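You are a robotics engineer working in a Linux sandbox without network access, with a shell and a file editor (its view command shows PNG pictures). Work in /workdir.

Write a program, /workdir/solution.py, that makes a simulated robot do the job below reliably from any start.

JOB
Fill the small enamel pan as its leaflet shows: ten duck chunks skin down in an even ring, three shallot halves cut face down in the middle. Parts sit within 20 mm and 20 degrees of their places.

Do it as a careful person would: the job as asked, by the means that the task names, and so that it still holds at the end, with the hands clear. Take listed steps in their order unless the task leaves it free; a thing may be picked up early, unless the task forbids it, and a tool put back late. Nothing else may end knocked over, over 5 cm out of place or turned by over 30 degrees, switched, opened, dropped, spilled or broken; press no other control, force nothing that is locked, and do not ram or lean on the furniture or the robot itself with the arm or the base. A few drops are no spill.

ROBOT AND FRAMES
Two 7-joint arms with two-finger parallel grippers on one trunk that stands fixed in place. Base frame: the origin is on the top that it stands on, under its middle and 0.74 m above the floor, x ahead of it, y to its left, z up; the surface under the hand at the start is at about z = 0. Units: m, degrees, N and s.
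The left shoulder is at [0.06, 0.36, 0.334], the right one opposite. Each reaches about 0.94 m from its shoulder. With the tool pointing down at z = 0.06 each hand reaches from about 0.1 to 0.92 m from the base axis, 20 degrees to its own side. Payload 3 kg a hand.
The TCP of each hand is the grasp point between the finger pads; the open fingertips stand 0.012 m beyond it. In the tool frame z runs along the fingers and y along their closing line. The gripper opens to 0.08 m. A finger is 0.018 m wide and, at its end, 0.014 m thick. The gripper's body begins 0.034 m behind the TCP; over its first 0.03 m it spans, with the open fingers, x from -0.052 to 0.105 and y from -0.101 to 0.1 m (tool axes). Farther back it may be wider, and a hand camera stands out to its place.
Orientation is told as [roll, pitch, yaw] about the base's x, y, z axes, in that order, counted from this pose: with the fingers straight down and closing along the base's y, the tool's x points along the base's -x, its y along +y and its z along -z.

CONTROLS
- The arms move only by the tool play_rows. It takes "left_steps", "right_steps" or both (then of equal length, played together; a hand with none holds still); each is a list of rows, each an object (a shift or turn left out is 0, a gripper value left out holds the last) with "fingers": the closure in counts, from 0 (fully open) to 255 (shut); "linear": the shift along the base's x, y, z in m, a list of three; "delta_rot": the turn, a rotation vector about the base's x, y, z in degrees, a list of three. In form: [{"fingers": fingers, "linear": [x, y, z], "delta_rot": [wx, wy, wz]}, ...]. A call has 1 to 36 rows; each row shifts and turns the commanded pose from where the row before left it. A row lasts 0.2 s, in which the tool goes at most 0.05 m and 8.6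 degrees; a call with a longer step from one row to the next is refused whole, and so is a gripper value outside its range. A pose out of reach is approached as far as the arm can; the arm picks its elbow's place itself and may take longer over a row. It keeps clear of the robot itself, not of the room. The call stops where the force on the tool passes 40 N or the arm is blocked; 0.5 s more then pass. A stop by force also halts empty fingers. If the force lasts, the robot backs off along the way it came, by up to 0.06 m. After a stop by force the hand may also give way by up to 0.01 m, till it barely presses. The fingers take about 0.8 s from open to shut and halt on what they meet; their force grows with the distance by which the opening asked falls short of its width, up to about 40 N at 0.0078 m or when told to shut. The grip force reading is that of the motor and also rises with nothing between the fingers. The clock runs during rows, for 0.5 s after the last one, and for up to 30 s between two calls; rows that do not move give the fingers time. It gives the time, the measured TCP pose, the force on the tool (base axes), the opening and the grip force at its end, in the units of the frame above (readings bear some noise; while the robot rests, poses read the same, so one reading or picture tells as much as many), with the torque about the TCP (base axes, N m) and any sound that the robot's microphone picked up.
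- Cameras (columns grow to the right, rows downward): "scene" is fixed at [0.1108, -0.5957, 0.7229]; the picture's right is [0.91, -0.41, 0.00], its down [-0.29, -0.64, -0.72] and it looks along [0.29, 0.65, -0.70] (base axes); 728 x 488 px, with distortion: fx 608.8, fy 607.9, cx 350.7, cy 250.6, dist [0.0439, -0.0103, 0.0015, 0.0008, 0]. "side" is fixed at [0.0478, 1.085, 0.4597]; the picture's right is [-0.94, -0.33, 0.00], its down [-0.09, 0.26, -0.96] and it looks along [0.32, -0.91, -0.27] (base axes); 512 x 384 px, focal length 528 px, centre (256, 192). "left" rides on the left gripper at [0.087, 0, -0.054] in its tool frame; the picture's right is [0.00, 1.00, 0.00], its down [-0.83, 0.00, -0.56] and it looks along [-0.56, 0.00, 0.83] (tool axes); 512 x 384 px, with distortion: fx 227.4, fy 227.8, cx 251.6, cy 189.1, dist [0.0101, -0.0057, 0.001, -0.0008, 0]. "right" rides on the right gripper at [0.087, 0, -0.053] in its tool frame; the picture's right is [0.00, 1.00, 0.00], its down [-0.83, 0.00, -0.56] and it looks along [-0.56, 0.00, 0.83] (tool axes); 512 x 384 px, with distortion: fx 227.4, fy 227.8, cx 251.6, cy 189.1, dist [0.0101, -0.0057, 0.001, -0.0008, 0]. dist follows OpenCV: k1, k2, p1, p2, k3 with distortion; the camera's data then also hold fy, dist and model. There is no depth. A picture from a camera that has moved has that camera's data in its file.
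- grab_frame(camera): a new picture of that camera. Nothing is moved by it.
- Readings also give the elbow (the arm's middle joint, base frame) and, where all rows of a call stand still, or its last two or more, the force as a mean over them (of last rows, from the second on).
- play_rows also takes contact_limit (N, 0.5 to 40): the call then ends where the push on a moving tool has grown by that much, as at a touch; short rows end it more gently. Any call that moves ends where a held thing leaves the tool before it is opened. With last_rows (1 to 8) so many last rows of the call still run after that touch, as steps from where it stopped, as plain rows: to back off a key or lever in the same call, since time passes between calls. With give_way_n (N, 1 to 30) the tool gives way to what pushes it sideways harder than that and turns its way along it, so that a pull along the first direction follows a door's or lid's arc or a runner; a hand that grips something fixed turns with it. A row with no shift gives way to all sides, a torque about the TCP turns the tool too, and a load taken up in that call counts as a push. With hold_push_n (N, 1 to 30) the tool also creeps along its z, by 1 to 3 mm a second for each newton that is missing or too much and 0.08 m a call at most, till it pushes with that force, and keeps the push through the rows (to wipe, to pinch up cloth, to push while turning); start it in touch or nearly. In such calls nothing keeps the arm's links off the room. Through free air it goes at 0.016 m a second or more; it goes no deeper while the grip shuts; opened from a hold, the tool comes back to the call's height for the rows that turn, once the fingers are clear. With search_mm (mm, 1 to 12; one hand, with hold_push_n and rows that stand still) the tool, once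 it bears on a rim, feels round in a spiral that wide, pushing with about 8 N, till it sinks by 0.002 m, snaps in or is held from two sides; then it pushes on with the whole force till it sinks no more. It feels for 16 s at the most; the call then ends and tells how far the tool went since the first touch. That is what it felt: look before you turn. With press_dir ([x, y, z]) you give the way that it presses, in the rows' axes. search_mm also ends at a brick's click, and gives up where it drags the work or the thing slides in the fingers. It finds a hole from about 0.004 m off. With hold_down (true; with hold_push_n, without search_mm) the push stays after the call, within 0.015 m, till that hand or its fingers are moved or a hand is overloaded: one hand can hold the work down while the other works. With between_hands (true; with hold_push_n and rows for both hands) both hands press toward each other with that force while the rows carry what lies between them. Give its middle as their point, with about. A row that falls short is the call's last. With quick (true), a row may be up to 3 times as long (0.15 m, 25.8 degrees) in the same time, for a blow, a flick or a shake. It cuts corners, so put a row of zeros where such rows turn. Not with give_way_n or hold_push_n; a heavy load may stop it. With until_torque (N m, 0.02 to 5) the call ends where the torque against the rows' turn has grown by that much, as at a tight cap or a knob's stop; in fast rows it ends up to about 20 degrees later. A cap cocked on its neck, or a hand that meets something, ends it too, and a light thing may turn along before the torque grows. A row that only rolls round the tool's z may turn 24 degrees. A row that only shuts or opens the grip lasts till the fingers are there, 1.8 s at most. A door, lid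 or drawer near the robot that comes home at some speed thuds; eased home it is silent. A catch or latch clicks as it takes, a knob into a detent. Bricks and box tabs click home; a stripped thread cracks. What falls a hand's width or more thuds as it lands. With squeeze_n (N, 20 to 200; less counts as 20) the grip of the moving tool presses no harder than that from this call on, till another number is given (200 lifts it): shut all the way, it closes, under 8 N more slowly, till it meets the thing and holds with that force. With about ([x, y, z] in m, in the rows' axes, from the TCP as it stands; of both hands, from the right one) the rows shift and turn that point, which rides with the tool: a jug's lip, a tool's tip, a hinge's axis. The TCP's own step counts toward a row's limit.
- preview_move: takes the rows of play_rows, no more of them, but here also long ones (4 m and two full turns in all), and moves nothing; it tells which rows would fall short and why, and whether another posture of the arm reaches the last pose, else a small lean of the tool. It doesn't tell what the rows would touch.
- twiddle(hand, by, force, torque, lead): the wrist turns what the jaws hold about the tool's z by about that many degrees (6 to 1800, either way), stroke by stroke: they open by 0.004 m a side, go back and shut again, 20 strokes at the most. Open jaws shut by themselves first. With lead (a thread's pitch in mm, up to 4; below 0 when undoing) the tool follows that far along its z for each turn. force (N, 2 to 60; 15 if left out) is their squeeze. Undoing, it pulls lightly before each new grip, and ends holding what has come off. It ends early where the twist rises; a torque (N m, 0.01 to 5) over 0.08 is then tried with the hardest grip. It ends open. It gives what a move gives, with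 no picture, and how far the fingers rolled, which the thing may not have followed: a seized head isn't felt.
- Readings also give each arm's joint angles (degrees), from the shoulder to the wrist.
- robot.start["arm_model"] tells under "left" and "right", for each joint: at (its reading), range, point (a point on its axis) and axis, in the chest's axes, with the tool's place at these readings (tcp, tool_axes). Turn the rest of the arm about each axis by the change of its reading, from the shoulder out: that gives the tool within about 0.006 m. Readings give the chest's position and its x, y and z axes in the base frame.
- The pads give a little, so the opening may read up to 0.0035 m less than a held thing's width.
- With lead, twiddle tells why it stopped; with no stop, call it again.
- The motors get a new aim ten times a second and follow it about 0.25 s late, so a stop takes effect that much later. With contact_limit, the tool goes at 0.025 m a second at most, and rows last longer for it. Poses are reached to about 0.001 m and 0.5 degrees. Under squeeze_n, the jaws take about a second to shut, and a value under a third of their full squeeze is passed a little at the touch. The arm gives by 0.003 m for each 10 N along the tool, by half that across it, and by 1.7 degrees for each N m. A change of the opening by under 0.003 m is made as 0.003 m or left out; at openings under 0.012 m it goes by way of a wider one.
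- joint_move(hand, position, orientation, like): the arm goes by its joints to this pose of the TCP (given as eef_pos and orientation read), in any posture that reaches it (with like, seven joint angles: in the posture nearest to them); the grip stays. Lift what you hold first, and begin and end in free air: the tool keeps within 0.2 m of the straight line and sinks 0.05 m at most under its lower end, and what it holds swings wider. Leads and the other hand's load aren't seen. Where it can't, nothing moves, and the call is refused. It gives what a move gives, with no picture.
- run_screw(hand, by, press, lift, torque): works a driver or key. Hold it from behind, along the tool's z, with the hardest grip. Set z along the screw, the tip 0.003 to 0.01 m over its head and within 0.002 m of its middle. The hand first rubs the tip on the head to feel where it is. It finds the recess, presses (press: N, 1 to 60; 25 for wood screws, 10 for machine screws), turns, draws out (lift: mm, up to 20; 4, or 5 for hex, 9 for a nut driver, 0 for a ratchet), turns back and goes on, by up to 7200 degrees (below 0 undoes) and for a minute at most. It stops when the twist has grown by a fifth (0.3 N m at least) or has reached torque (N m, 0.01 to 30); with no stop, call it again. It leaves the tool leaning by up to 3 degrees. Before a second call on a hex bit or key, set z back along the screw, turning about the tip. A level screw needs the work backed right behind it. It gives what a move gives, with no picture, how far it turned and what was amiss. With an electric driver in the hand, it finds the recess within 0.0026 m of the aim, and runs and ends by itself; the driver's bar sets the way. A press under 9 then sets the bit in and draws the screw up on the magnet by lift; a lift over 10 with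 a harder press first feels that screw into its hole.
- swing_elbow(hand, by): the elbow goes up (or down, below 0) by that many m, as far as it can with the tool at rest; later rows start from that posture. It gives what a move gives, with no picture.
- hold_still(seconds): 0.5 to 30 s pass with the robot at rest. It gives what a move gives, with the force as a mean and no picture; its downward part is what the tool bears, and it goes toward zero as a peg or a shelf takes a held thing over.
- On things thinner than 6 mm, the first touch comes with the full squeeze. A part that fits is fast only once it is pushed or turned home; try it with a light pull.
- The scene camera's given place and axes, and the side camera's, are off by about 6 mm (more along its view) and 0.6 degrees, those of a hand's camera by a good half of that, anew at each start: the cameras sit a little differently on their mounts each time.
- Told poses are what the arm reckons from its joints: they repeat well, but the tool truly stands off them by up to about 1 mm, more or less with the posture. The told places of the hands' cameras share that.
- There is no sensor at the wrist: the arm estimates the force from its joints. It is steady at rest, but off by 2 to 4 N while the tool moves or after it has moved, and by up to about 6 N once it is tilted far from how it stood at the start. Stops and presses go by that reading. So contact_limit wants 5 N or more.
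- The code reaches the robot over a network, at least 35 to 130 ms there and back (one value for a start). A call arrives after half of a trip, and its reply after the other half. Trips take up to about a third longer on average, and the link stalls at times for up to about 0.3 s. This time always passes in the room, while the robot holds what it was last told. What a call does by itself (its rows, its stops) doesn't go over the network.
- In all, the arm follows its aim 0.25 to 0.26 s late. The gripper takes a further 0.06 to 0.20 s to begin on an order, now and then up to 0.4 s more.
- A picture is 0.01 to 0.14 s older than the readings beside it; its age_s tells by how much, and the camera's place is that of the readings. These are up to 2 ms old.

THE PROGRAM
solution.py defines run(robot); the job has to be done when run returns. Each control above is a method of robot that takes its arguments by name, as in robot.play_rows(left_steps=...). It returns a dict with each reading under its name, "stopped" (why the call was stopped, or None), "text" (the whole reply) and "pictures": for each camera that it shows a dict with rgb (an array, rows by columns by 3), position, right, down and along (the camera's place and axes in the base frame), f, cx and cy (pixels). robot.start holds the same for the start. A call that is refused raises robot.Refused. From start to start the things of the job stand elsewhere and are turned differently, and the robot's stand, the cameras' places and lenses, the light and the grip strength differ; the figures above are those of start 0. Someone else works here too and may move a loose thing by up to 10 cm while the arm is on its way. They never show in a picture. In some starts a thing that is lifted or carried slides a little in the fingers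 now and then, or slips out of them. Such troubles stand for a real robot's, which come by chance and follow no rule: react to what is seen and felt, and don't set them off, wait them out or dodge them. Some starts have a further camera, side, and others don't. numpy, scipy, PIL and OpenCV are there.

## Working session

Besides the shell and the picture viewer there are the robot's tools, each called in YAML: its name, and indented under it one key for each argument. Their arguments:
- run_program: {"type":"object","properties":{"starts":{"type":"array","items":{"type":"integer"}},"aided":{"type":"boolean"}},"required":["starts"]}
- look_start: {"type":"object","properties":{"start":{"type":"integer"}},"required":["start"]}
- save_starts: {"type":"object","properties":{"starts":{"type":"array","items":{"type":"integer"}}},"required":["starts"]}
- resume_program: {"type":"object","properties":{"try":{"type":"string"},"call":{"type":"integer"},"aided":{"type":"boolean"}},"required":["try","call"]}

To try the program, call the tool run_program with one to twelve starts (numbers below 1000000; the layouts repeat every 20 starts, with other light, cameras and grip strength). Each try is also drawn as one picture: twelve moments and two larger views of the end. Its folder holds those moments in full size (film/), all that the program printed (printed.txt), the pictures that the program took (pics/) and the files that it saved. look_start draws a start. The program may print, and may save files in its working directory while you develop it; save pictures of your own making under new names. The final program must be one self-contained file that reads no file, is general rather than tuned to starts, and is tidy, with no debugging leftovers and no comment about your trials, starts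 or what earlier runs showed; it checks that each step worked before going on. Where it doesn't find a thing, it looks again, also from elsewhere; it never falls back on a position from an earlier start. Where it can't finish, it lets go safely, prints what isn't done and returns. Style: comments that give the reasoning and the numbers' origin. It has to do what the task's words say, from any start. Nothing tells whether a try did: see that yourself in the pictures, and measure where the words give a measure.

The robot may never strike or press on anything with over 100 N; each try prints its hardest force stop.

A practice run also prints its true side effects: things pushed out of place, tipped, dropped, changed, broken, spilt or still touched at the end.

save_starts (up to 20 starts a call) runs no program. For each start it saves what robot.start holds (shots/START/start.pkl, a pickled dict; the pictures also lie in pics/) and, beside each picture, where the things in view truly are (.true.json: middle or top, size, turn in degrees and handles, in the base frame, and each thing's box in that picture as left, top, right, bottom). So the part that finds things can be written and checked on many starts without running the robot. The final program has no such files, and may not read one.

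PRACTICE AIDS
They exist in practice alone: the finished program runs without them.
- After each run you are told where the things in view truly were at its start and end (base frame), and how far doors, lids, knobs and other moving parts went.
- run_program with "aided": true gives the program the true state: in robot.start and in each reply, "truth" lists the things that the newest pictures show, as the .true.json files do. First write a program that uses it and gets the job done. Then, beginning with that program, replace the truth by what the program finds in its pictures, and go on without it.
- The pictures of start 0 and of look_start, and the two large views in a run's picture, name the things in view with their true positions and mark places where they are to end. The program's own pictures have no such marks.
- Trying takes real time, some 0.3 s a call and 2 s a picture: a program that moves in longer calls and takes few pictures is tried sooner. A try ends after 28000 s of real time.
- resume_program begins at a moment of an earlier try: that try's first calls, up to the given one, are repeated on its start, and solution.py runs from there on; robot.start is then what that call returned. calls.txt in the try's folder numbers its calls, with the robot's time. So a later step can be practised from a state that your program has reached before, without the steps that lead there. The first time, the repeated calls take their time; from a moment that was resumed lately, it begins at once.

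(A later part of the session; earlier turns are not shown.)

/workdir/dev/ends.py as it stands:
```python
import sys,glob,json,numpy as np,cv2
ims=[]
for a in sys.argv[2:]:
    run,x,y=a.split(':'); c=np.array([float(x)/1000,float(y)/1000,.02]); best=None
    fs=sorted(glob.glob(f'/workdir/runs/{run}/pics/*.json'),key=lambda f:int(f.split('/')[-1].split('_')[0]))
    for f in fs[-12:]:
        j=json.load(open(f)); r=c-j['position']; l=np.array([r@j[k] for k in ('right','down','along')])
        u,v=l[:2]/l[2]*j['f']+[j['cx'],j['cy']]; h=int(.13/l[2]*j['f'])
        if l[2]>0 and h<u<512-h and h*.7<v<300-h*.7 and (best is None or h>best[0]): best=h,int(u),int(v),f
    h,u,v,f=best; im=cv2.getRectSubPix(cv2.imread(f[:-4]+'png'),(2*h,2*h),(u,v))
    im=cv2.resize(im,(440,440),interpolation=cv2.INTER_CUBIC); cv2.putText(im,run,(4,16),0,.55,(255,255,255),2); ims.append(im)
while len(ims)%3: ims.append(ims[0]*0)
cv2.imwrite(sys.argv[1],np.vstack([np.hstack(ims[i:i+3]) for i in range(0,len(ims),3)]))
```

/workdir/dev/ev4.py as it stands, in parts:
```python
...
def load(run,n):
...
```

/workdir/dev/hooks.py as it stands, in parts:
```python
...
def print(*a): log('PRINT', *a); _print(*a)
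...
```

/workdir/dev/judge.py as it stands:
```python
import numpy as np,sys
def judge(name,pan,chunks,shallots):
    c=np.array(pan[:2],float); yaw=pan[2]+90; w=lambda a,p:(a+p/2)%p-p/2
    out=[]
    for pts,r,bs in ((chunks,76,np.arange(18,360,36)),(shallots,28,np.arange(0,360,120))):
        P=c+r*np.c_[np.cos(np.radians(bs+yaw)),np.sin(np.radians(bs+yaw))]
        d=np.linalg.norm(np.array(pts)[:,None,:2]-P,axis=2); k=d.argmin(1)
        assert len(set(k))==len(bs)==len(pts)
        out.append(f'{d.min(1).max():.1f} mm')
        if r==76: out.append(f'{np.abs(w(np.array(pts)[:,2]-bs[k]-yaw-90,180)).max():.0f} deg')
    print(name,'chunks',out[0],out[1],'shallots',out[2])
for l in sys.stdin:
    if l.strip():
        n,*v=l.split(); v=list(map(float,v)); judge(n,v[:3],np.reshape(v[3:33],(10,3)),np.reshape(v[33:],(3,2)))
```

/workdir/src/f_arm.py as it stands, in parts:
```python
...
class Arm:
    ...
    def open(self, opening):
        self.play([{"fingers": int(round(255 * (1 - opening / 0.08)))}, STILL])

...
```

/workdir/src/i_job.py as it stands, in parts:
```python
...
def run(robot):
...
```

```bash
cd /workdir; cat src/*.py | cmp - solution.py && echo same; python3 dev/judge.py <<'E'
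102 316 106 -90 274 166 36 317 178 0 248 83 108 275 46 144 246 126 -108 359 165 145 385 130 109 318 33 180 386 85 72 360 47 -144 342 107 306 85 303 129
103 347 -1 -87 416 -21 -105 300 54 -141 276 18 -105 414 24 -69 350 -73 -177 308 -63 147 280 -27 111 387 59 -33 392 -58 -141 342 71 3 370 -1 335 -25 332 20
104 362 -8 -89 431 13 -71 293 12 -107 407 -66 -143 406 50 -35 431 -30 -107 319 49 -143 321 -68 145 364 -81 1 360 64 1 294 -32 -72 348 13 385 -8 350 -29
105 356 100 -88 311 158 -142 286 118 -106 396 161 145 288 75 110 355 173 -178 315 40 146 423 126 110 400 42 -142 425 80 74 359 28 -178 342 121 345 79 379 101
106 332 -7 -88 265 -34 -71 262 12 -106 401 -30 -107 288 50 37 401 15 -71 374 53 -34 291 -67 146 334 -80 -179 376 -65 38 331 65 1 321 -29 318 14 357 -8
107 360 0 -90 291 23 -108 429 -22 -108 401 -59 -144 359 71 179 320 61 36 361 -73 179 428 22 -72 290 -23 108 402 58 144 316 -58 144 347 -22 384 0 347 20
109 360 0 -90 429 20 -72 291 22 -108 362 -72 0 316 58 36 429 -23 72 402 -60 36 290 -22 -72 315 -58 144 401 58 144 361 72 0 348 -22 348 20 385 0
E
python3 dev/ends.py /tmp/ends021.png 021_start102:316:106 021_start103:347:-1 021_start104:362:-8 021_start105:356:100 021_start106:332:-7 021_start107:360:0 021_start109:360:0
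for s in 102 105 107 104; do echo == $s; ls runs/021_start$s/pics | grep png | sed 's/.png//;s/_left/L/;s/_right/R/' | sort -n | tr '\n' ' '; echo; done; sed -n 60,100p runs/021_start102/calls.txt | tr '\n' ';'
```

```text
same
102 chunks 4.3 mm 1 deg shallots 5.2 mm
103 chunks 4.5 mm 0 deg shallots 5.2 mm
104 chunks 4.7 mm 1 deg shallots 5.0 mm
105 chunks 4.4 mm 1 deg shallots 5.0 mm
106 chunks 4.7 mm 1 deg shallots 3.6 mm
107 chunks 5.1 mm 1 deg shallots 4.4 mm
109 chunks 5.1 mm 0 deg shallots 4.7 mm
== 102
000L 000R 000_scene 000_side 008L 011L 013L 015L 017L 020L 022L 024L 027L 029L 032L 034L 043R 045R 048R 050R 052R 055R 057R 059R 062R 064R 067R 069R 075R 090R 092R 094R 097R 099R 101R 103R 106R 108R 110R 113R 115R 123L 125L 127L 130L 132L 134L 136L 138L 141L 143L 145L 147L 153L 161L 169L 175L 182L 190L 196L 204L 211L 221L 235L 241L 248L 256L 261L 275L 281L 288L 296L 301L 315L 320L 328L 335L 341L 355L 360L 367L 375L 380L 394L 399L 406L 414L 419L 433L 438L 445L 453L 458L 473L 478L 485L 492L 500R 513R 519R 526R 533R 538R 552R 557R 564R 572R 577R 590R 596R 603R 610R 615R 617R 619R 621R 623R 625R 627R 629R 631R 633R 636R 638R 645L 647L 649L 651L 653L 655L 657L 659L 661L 663L 665L 667L 
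== 105
000L 000R 000_scene 000_side 008L 011L 013L 015L 017L 020L 022L 024L 027L 029L 032L 034L 043R 045R 048R 050R 052R 054R 057R 059R 062R 064R 067R 069R 075R 084R 093R 099R 113R 115R 117R 120R 122R 124R 126R 128R 131R 133R 135R 137R 145L 147L 150L 152L 154L 156L 158L 160L 163L 165L 167L 169L 175L 183L 191L 196L 204L 212L 217L 232L 237L 245L 252L 258L 272L 277L 285L 292L 298L 312L 317L 325L 332L 337L 351L 357L 364L 371L 377L 391L 396L 403L 411L 416L 431L 436L 443L 451L 458R 472R 477R 484R 492R 497R 511R 521R 528R 535R 541R 554R 559R 566R 574R 579R 592R 597R 612R 617R 625R 632R 637R 639R 641R 643R 645R 647R 649R 651R 653R 655R 657R 659R 666L 668L 671L 673L 675L 677L 679L 681L 683L 685L 687L 689L 
== 107
000L 000R 000_scene 000_side 008L 011L 013L 015L 017L 020L 022L 024L 027L 029L 032L 034L 043R 045R 048R 050R 052R 055R 057R 059R 062R 064R 067R 069R 075R 085R 088R 090R 092R 094R 097R 099R 101R 104R 106R 108R 111R 119L 121L 123L 125L 128L 130L 132L 134L 137L 139L 141L 143L 149L 157L 165L 171L 178L 186L 192L 199L 207L 213L 227L 233L 240L 248L 254L 268L 273L 281L 288L 298L 312L 317L 325L 332L 338L 351L 357L 364L 371L 377L 392L 397L 404L 412L 417L 432L 437L 444L 452L 457L 470L 476L 483L 490L 502R 516R 522R 529R 536R 545R 559R 564R 571R 579R 584R 598R 603R 611R 618R 623R 625R 627R 629R 631R 633R 635R 637R 639R 641R 643R 645R 653L 655L 657L 659L 661L 663L 665L 667L 669L 671L 673L 675L 
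== 104
000L 000R 000_scene 000_side 009L 011L 013L 016L 018L 020L 023L 025L 028L 030L 033L 035L 044R 047R 049R 052R 054R 056R 059R 061R 064R 066R 069R 071R 077R 086R 095R 101R 109R 117R 123R 133R 141R 147R 163R 169R 177R 185R 191R 205R 211R 218R 226R 236R 251R 257R 262R 264R 266R 268R 270R 272R 274R 276R 279R 281R 283R 285R 292L 295L 297L 299L 301L 303L 305L 307L 309L 311L 313L 315L 321L 328L 336L 341L 355L 360L 367L 375L 380L 394L 399L 407L 414L 421R 435R 440R 448R 455R 469R 483R 489R 496R 503R 508R 522R 527R 534R 542R 551R 564R 566R 568R 571R 573R 575R 577R 579R 581R 583R 585R 587R 594L 596L 598L 600L 602L 604L 606L 608L 610L 612L 615L 617L 624R 639R 644R 651R 658R 664R 678R 683R 691R 698R 703R 705R 707R 709R 711R 713R 715R 717R 719R 721R 723R 725R 732L 734L 736L 738L 740L 742L 745L 747L 749L 751L 753L 755L 
60 108.6 s joint_move;61 108.6 s preview_move;62 111.4 s play_rows;63 111.4 s grab_frame;64 112.8 s play_rows;65 114.8 s play_rows;66 116.7 s play_rows;67 118.7 s play_rows;68 121.4 s play_rows;69 122.4 s play_rows;70 123.5 s play_rows;71 127.3 s play_rows;72 129.1 s joint_move;73 130.7 s play_rows;74 132.5 s play_rows;75 132.5 s grab_frame;76 134.1 s play_rows;77 134.1 s grab_frame;78 135.7 s play_rows;79 135.7 s grab_frame;80 137.3 s play_rows;81 137.3 s grab_frame;82 138.9 s play_rows;83 138.9 s grab_frame;84 140.7 s play_rows;85 140.8 s grab_frame;86 142.5 s play_rows;87 142.6 s grab_frame;88 145.3 s play_rows;89 145.4 s grab_frame;90 147.9 s play_rows;91 148.0 s grab_frame;92 151.3 s play_rows;93 151.4 s grab_frame;94 154.0 s play_rows;95 154.0 s grab_frame;96 155.9 s play_rows;97 155.9 s grab_frame;98 159.1 s play_rows;99 161.7 s joint_move;100 162.6 s play_rows;
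```

View /tmp/ends021.png

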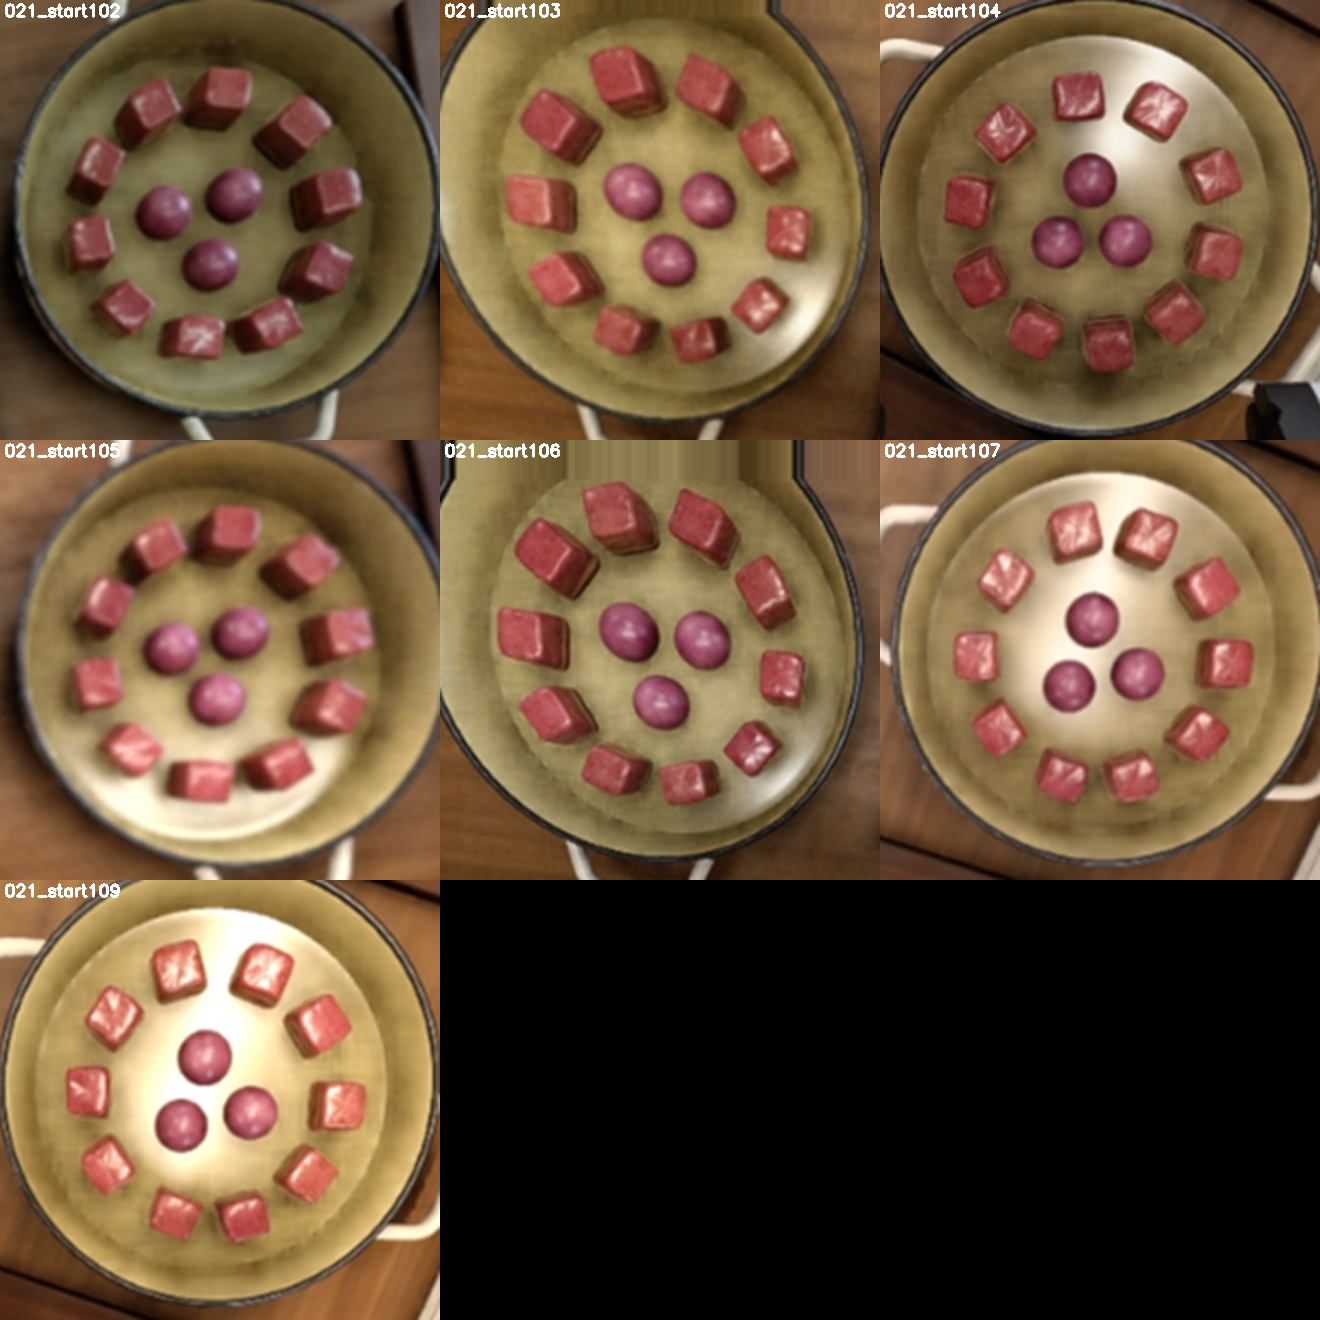

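```bash
cd /workdir; cat > dev/ortho.py <<'E'
import sys,json,numpy as np,cv2
def ortho(run,pic,x,y,r=.14,n=320):
    f=f'/workdir/runs/{run}/pics/{pic}'; j=json.load(open(f+'.json')); im=cv2.imread(f+'.png')
    a,b=np.meshgrid(np.linspace(r,-r,n),np.linspace(r,-r,n),indexing='ij'); P=np.dstack([x+a,y+b,0*a+.02])-j['position']
    l=[P@j[k] for k in ('right','down','along')]
    o=cv2.remap(im,np.float32(l[0]/l[2]*j['f']+j['cx']),np.float32(l[1]/l[2]*j['f']+j['cy']),cv2.INTER_CUBIC)
    cv2.putText(o,run[9:]+' '+pic,(4,16),0,.55,(255,255,255),2); return o
if __name__=='__main__':
    rows=[]
    for a in sys.argv[2:]:
        run,x,y,*pics=a.split(':'); rows.append(np.hstack([ortho(run,p,float(x),float(y)) for p in pics]))
    cv2.imwrite(sys.argv[1],np.vstack(rows))
E
python3 dev/ortho.py /tmp/set1.png 021_start102:.42:-.15:050_right:075_right:097_right:153_left 021_start105:.43:-.14:050_right:099_right:120_right:175_left 021_start107:.45:-.22:048_right:075_right:090_right:149_left
```

```text
(no output)
```

View /tmp/set1.png

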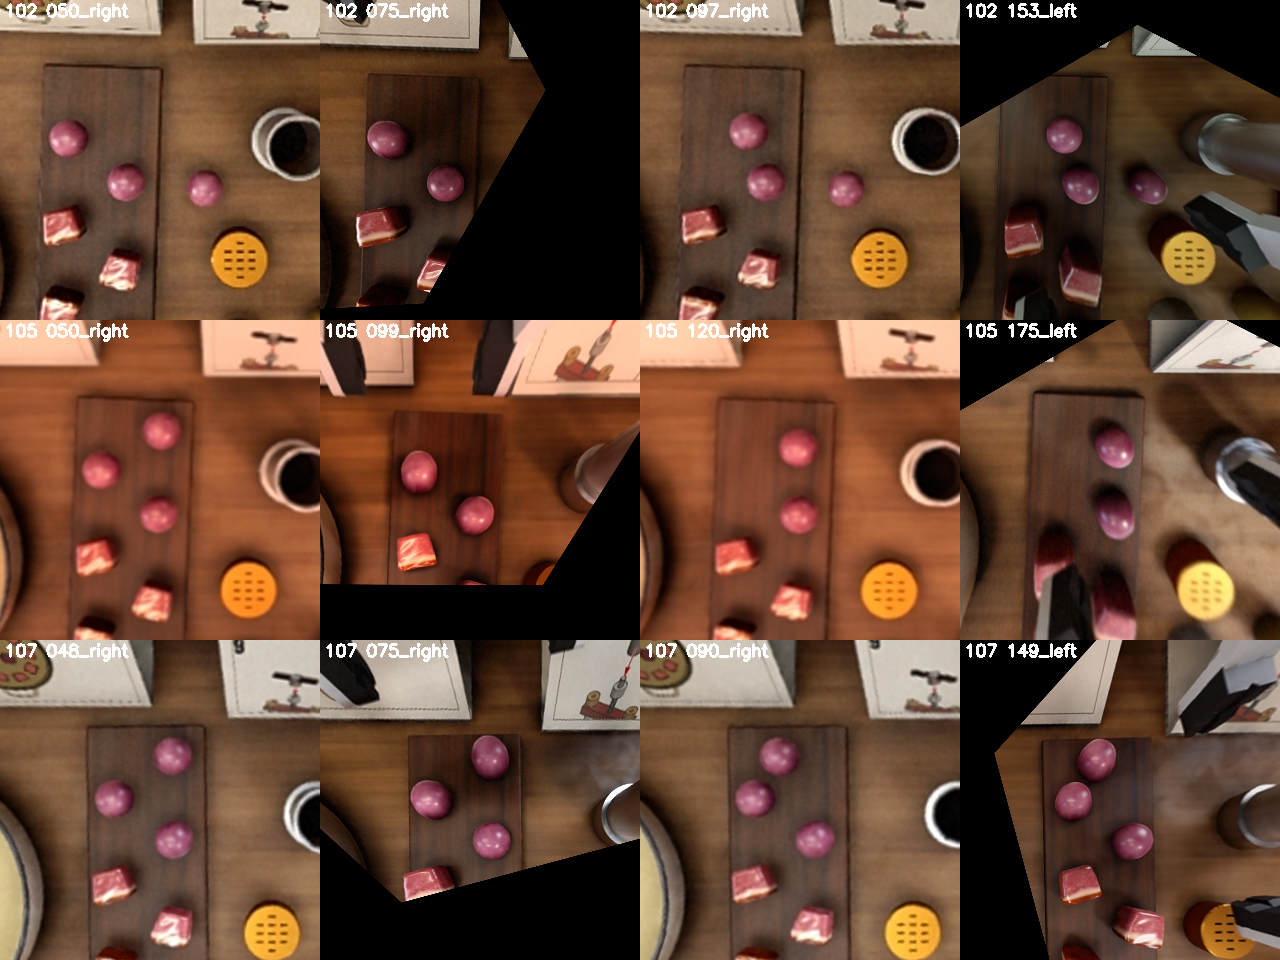

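```bash
cd /workdir; cp solution.py dev/final_v1.py; sed -n 78,94p runs/021_start105/calls.txt | tr '\n' ';'; echo; sed -n 60,72p runs/021_start107/calls.txt | tr '\n' ';'; cat > solution.py <<'E'
def run(robot):
    print("tcp", robot.start["right_eef_pos"], robot.start["right_width"], robot.start["right_ft_force"])
    for camera in ("right", "scene"):
        robot.grab_frame(camera=camera)
E
```

```text
78 139.2 s play_rows;79 141.2 s joint_move;80 141.2 s preview_move;81 144.7 s play_rows;82 144.8 s grab_frame;83 145.7 s play_rows;84 147.7 s play_rows;85 149.6 s play_rows;86 151.6 s play_rows;87 153.9 s play_rows;88 154.8 s play_rows;89 156.0 s play_rows;90 159.7 s play_rows;91 161.5 s joint_move;92 163.0 s play_rows;93 164.8 s play_rows;94 164.8 s grab_frame;
60 110.8 s joint_move;61 110.8 s preview_move;62 113.6 s play_rows;63 113.7 s grab_frame;64 115.1 s play_rows;65 117.0 s play_rows;66 119.0 s play_rows;67 122.5 s play_rows;68 124.7 s joint_move;69 126.8 s play_rows;70 128.5 s play_rows;71 128.6 s grab_frame;72 130.1 s play_rows;
```

resume_program:
  try: "021_start102"
  call: 67

```text
start 102: the program ran to its end; ended at 119 s after 2 calls; force stops 0; side effects: none; picture: runs/022_start102/film.png
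truly, at the start (base frame, m): small enamel pan middle [0.316, 0.106, 0.022], turned -90.0 degrees; smoked duck chunk middle [0.232, 0.333, 0.022], turned 97.0 degrees; smoked duck chunk middle [0.267, 0.28, 0.022], turned -83.0 degrees; smoked duck chunk middle [0.306, 0.331, 0.022], turned 89.0 degrees; smoked duck chunk middle [0.341, 0.278, 0.022], turned 82.0 degrees; smoked duck chunk middle [0.38, 0.329, 0.022], turned -104.0 degrees; smoked duck chunk middle [0.415, 0.276, 0.022], turned 85.0 degrees; smoked duck chunk middle [0.251, -0.115, 0.022], turned 85.0 degrees; smoked duck chunk middle [0.29, -0.064, 0.022], turned -105.0 degrees; smoked duck chunk middle [0.325, -0.117, 0.022], turned 75.0 degrees; smoked duck chunk middle [0.364, -0.066, 0.022], turned 102.0 degrees; halved shallot middle [0.399, -0.12, 0.02], turned 88.0 degrees; halved shallot middle [0.437, -0.069, 0.02], turned 138.0 degrees; halved shallot middle [0.391, -0.19, 0.01], turned 166.0 degrees; duck pan leaflet middle [0.633, 0.058, 0.133], turned -92.0 degrees; narrow walnut board middle [0.363, -0.092, 0.005], turned -92.0 degrees
truly, at the end (base frame, m): small enamel pan middle [0.316, 0.106, 0.022], turned -90.0 degrees; smoked duck chunk middle [0.232, 0.333, 0.022], turned 97.0 degrees; smoked duck chunk middle [0.267, 0.28, 0.022], turned -83.0 degrees; smoked duck chunk middle [0.306, 0.331, 0.022], turned 89.0 degrees; smoked duck chunk middle [0.341, 0.278, 0.022], turned 82.0 degrees; smoked duck chunk middle [0.38, 0.329, 0.022], turned -104.0 degrees; smoked duck chunk middle [0.415, 0.276, 0.022], turned 85.0 degrees; smoked duck chunk middle [0.251, -0.115, 0.022], turned 85.0 degrees; smoked duck chunk middle [0.29, -0.064, 0.022], turned -105.0 degrees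; smoked duck chunk middle [0.325, -0.117, 0.022], turned 75.0 degrees; smoked duck chunk middle [0.364, -0.066, 0.022], turned 102.0 degrees; halved shallot middle [0.399, -0.12, 0.02], turned 88.0 degrees; halved shallot middle [0.444, -0.104, 0.02], turned 141.0 degrees; halved shallot middle [0.391, -0.19, 0.01], turned 166.0 degrees; narrow walnut board middle [0.363, -0.092, 0.005], turned -92.0 degrees; slotted bronze die middle [0.33, -0.22, 0.009], turned -90.0 degrees
tcp [0.438, -0.0675, 0.0247] 0.0469 [0.6, 0.9, 2.6]
```

resume_program:
  try: "021_start102"
  call: 65

```text
start 102: the program ran to its end; ended at 115 s after 2 calls; force stops 0; side effects: none; picture: runs/023_start102/film.png
truly, at the start (base frame, m): small enamel pan middle [0.316, 0.106, 0.022], turned -90.0 degrees; smoked duck chunk middle [0.232, 0.333, 0.022], turned 97.0 degrees; smoked duck chunk middle [0.267, 0.28, 0.022], turned -83.0 degrees; smoked duck chunk middle [0.306, 0.331, 0.022], turned 89.0 degrees; smoked duck chunk middle [0.341, 0.278, 0.022], turned 82.0 degrees; smoked duck chunk middle [0.38, 0.329, 0.022], turned -104.0 degrees; smoked duck chunk middle [0.415, 0.276, 0.022], turned 85.0 degrees; smoked duck chunk middle [0.251, -0.115, 0.022], turned 85.0 degrees; smoked duck chunk middle [0.29, -0.064, 0.022], turned -105.0 degrees; smoked duck chunk middle [0.325, -0.117, 0.022], turned 75.0 degrees; smoked duck chunk middle [0.364, -0.066, 0.022], turned 102.0 degrees; halved shallot middle [0.399, -0.12, 0.02], turned 88.0 degrees; halved shallot middle [0.437, -0.069, 0.02], turned 138.0 degrees; halved shallot middle [0.391, -0.19, 0.01], turned 166.0 degrees; duck pan leaflet middle [0.633, 0.058, 0.133], turned -92.0 degrees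; narrow walnut board middle [0.363, -0.092, 0.005], turned -92.0 degrees
truly, at the end (base frame, m): small enamel pan middle [0.316, 0.106, 0.022], turned -90.0 degrees; smoked duck chunk middle [0.232, 0.333, 0.022], turned 97.0 degrees; smoked duck chunk middle [0.267, 0.28, 0.022], turned -83.0 degrees; smoked duck chunk middle [0.306, 0.331, 0.022], turned 89.0 degrees; smoked duck chunk middle [0.341, 0.278, 0.022], turned 82.0 degrees; smoked duck chunk middle [0.38, 0.329, 0.022], turned -104.0 degrees; smoked duck chunk middle [0.415, 0.276, 0.022], turned 85.0 degrees; smoked duck chunk middle [0.251, -0.115, 0.022], turned 85.0 degrees; smoked duck chunk middle [0.29, -0.064, 0.022], turned -105.0 degrees; smoked duck chunk middle [0.325, -0.117, 0.022], turned 75.0 degrees; smoked duck chunk middle [0.364, -0.066, 0.022], turned 102.0 degrees; halved shallot middle [0.399, -0.12, 0.02], turned 88.0 degrees; halved shallot middle [0.444, -0.104, 0.02], turned 141.0 degrees; halved shallot middle [0.391, -0.19, 0.01], turned 166.0 degrees; narrow walnut board middle [0.363, -0.092, 0.005], turned -92.0 degrees; press barrel middle [0.435, -0.26, 0.038], turned -90.0 degrees
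tcp [0.4383, -0.0684, 0.0614] 0.0469 [-0.1, 0.6, 3.9]
```

resume_program:
  try: "021_start107"
  call: 65

```text
start 107: the program ran to its end; ended at 117 s after 2 calls; force stops 0; side effects: none; picture: runs/024_start107/film.png
truly, at the start (base frame, m): small enamel pan middle [0.36, 0.0, 0.022], turned -90.0 degrees; smoked duck chunk middle [0.236, 0.224, 0.022], turned 99.0 degrees; smoked duck chunk middle [0.273, 0.172, 0.022], turned -81.0 degrees; smoked duck chunk middle [0.31, 0.224, 0.022], turned 91.0 degrees; smoked duck chunk middle [0.347, 0.172, 0.022], turned 84.0 degrees; smoked duck chunk middle [0.384, 0.225, 0.022], turned -102.0 degrees; smoked duck chunk middle [0.421, 0.173, 0.022], turned 87.0 degrees; smoked duck chunk middle [0.265, -0.235, 0.022], turned 88.0 degrees; smoked duck chunk middle [0.301, -0.183, 0.022], turned -102.0 degrees; smoked duck chunk middle [0.339, -0.234, 0.022], turned 78.0 degrees; smoked duck chunk middle [0.375, -0.181, 0.022], turned 105.0 degrees; halved shallot middle [0.412, -0.233, 0.02], turned 91.0 degrees; halved shallot middle [0.449, -0.18, 0.02], turned 141.0 degrees; halved shallot middle [0.486, -0.232, 0.02], turned -169.0 degrees; pasta press leaflet middle [0.619, -0.49, 0.133], turned -90.0 degrees; press barrel middle [0.435, -0.36, 0.038], turned -90.0 degrees
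truly, at the end (base frame, m): small enamel pan middle [0.36, 0.0, 0.022], turned -90.0 degrees; smoked duck chunk middle [0.236, 0.224, 0.022], turned 99.0 degrees; smoked duck chunk middle [0.273, 0.172, 0.022], turned -81.0 degrees; smoked duck chunk middle [0.31, 0.224, 0.022], turned 91.0 degrees; smoked duck chunk middle [0.347, 0.172, 0.022], turned 84.0 degrees; smoked duck chunk middle [0.384, 0.225, 0.022], turned -102.0 degrees; smoked duck chunk middle [0.421, 0.173, 0.022], turned 87.0 degrees; smoked duck chunk middle [0.265, -0.235, 0.022], turned 88.0 degrees; smoked duck chunk middle [0.301, -0.183, 0.022], turned -102.0 degrees; smoked duck chunk middle [0.339, -0.234, 0.022], turned 78.0 degrees; smoked duck chunk middle [0.375, -0.181, 0.022], turned 105.0 degrees; halved shallot middle [0.412, -0.233, 0.02], turned 91.0 degrees; halved shallot middle [0.449, -0.18, 0.02], turned 141.0 degrees; halved shallot middle [0.485, -0.201, 0.02], turned -160.0 degrees; narrow walnut board middle [0.375, -0.207, 0.005], turned -89.0 degrees; press barrel middle [0.435, -0.36, 0.038], turned -90.0 degrees
tcp [0.4852, -0.2323, 0.0603] 0.0472 [-0.1, 0.4, 0.2]
```

resume_program:
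  try: "021_start105"
  call: 84

```text
start 105: the program ran to its end; ended at 148 s after 2 calls; force stops 0; side effects: none; picture: runs/025_start105/film.png
truly, at the start (base frame, m): small enamel pan middle [0.356, 0.1, 0.022], turned -88.0 degrees; smoked duck chunk middle [0.241, 0.325, 0.022], turned 101.0 degrees; smoked duck chunk middle [0.28, 0.274, 0.022], turned -79.0 degrees; smoked duck chunk middle [0.315, 0.328, 0.022], turned 93.0 degrees; smoked duck chunk middle [0.354, 0.278, 0.022], turned 87.0 degrees; smoked duck chunk middle [0.389, 0.332, 0.022], turned -100.0 degrees; smoked duck chunk middle [0.428, 0.281, 0.022], turned 89.0 degrees; smoked duck chunk middle [0.25, -0.134, 0.022], turned 85.0 degrees; smoked duck chunk middle [0.289, -0.083, 0.022], turned -105.0 degrees; smoked duck chunk middle [0.324, -0.136, 0.022], turned 75.0 degrees; smoked duck chunk middle [0.363, -0.086, 0.022], turned 102.0 degrees; halved shallot middle [0.398, -0.139, 0.02], turned 88.0 degrees; halved shallot middle [0.437, -0.089, 0.02], turned 138.0 degrees; halved shallot middle [0.472, -0.142, 0.02], turned -172.0 degrees; press barrel middle [0.435, -0.26, 0.038], turned -90.0 degrees; narrow walnut board middle [0.362, -0.112, 0.005], turned -92.0 degrees
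truly, at the end (base frame, m): small enamel pan middle [0.356, 0.1, 0.022], turned -88.0 degrees; smoked duck chunk middle [0.241, 0.325, 0.022], turned 101.0 degrees; smoked duck chunk middle [0.28, 0.274, 0.022], turned -79.0 degrees; smoked duck chunk middle [0.315, 0.328, 0.022], turned 93.0 degrees; smoked duck chunk middle [0.354, 0.278, 0.022], turned 87.0 degrees; smoked duck chunk middle [0.389, 0.332, 0.022], turned -100.0 degrees; smoked duck chunk middle [0.428, 0.281, 0.022], turned 89.0 degrees; smoked duck chunk middle [0.25, -0.134, 0.022], turned 85.0 degrees; smoked duck chunk middle [0.289, -0.083, 0.022], turned -105.0 degrees; smoked duck chunk middle [0.324, -0.136, 0.022], turned 75.0 degrees; smoked duck chunk middle [0.363, -0.086, 0.022], turned 102.0 degrees; halved shallot middle [0.398, -0.139, 0.02], turned 88.0 degrees; halved shallot middle [0.457, -0.139, 0.02], turned 126.0 degrees; halved shallot middle [0.379, 0.101, 0.015], turned -171.0 degrees; narrow walnut board middle [0.362, -0.112, 0.005], turned -92.0 degrees; press barrel middle [0.435, -0.26, 0.038], turned -90.0 degrees
tcp [0.4379, -0.0871, 0.0607] 0.0472 [-0.6, 0.8, 0.0]
```

```bash
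cd /workdir; cat src/*.py > solution.py; cmp solution.py dev/final_v1.py && cmp solution.py runs/021_start104/solution.py && echo restored; python3 dev/ortho.py /tmp/set2.png 021_start104:.33:-.10:542_right:551_right:583_right:585_right
```

```text
restored
```

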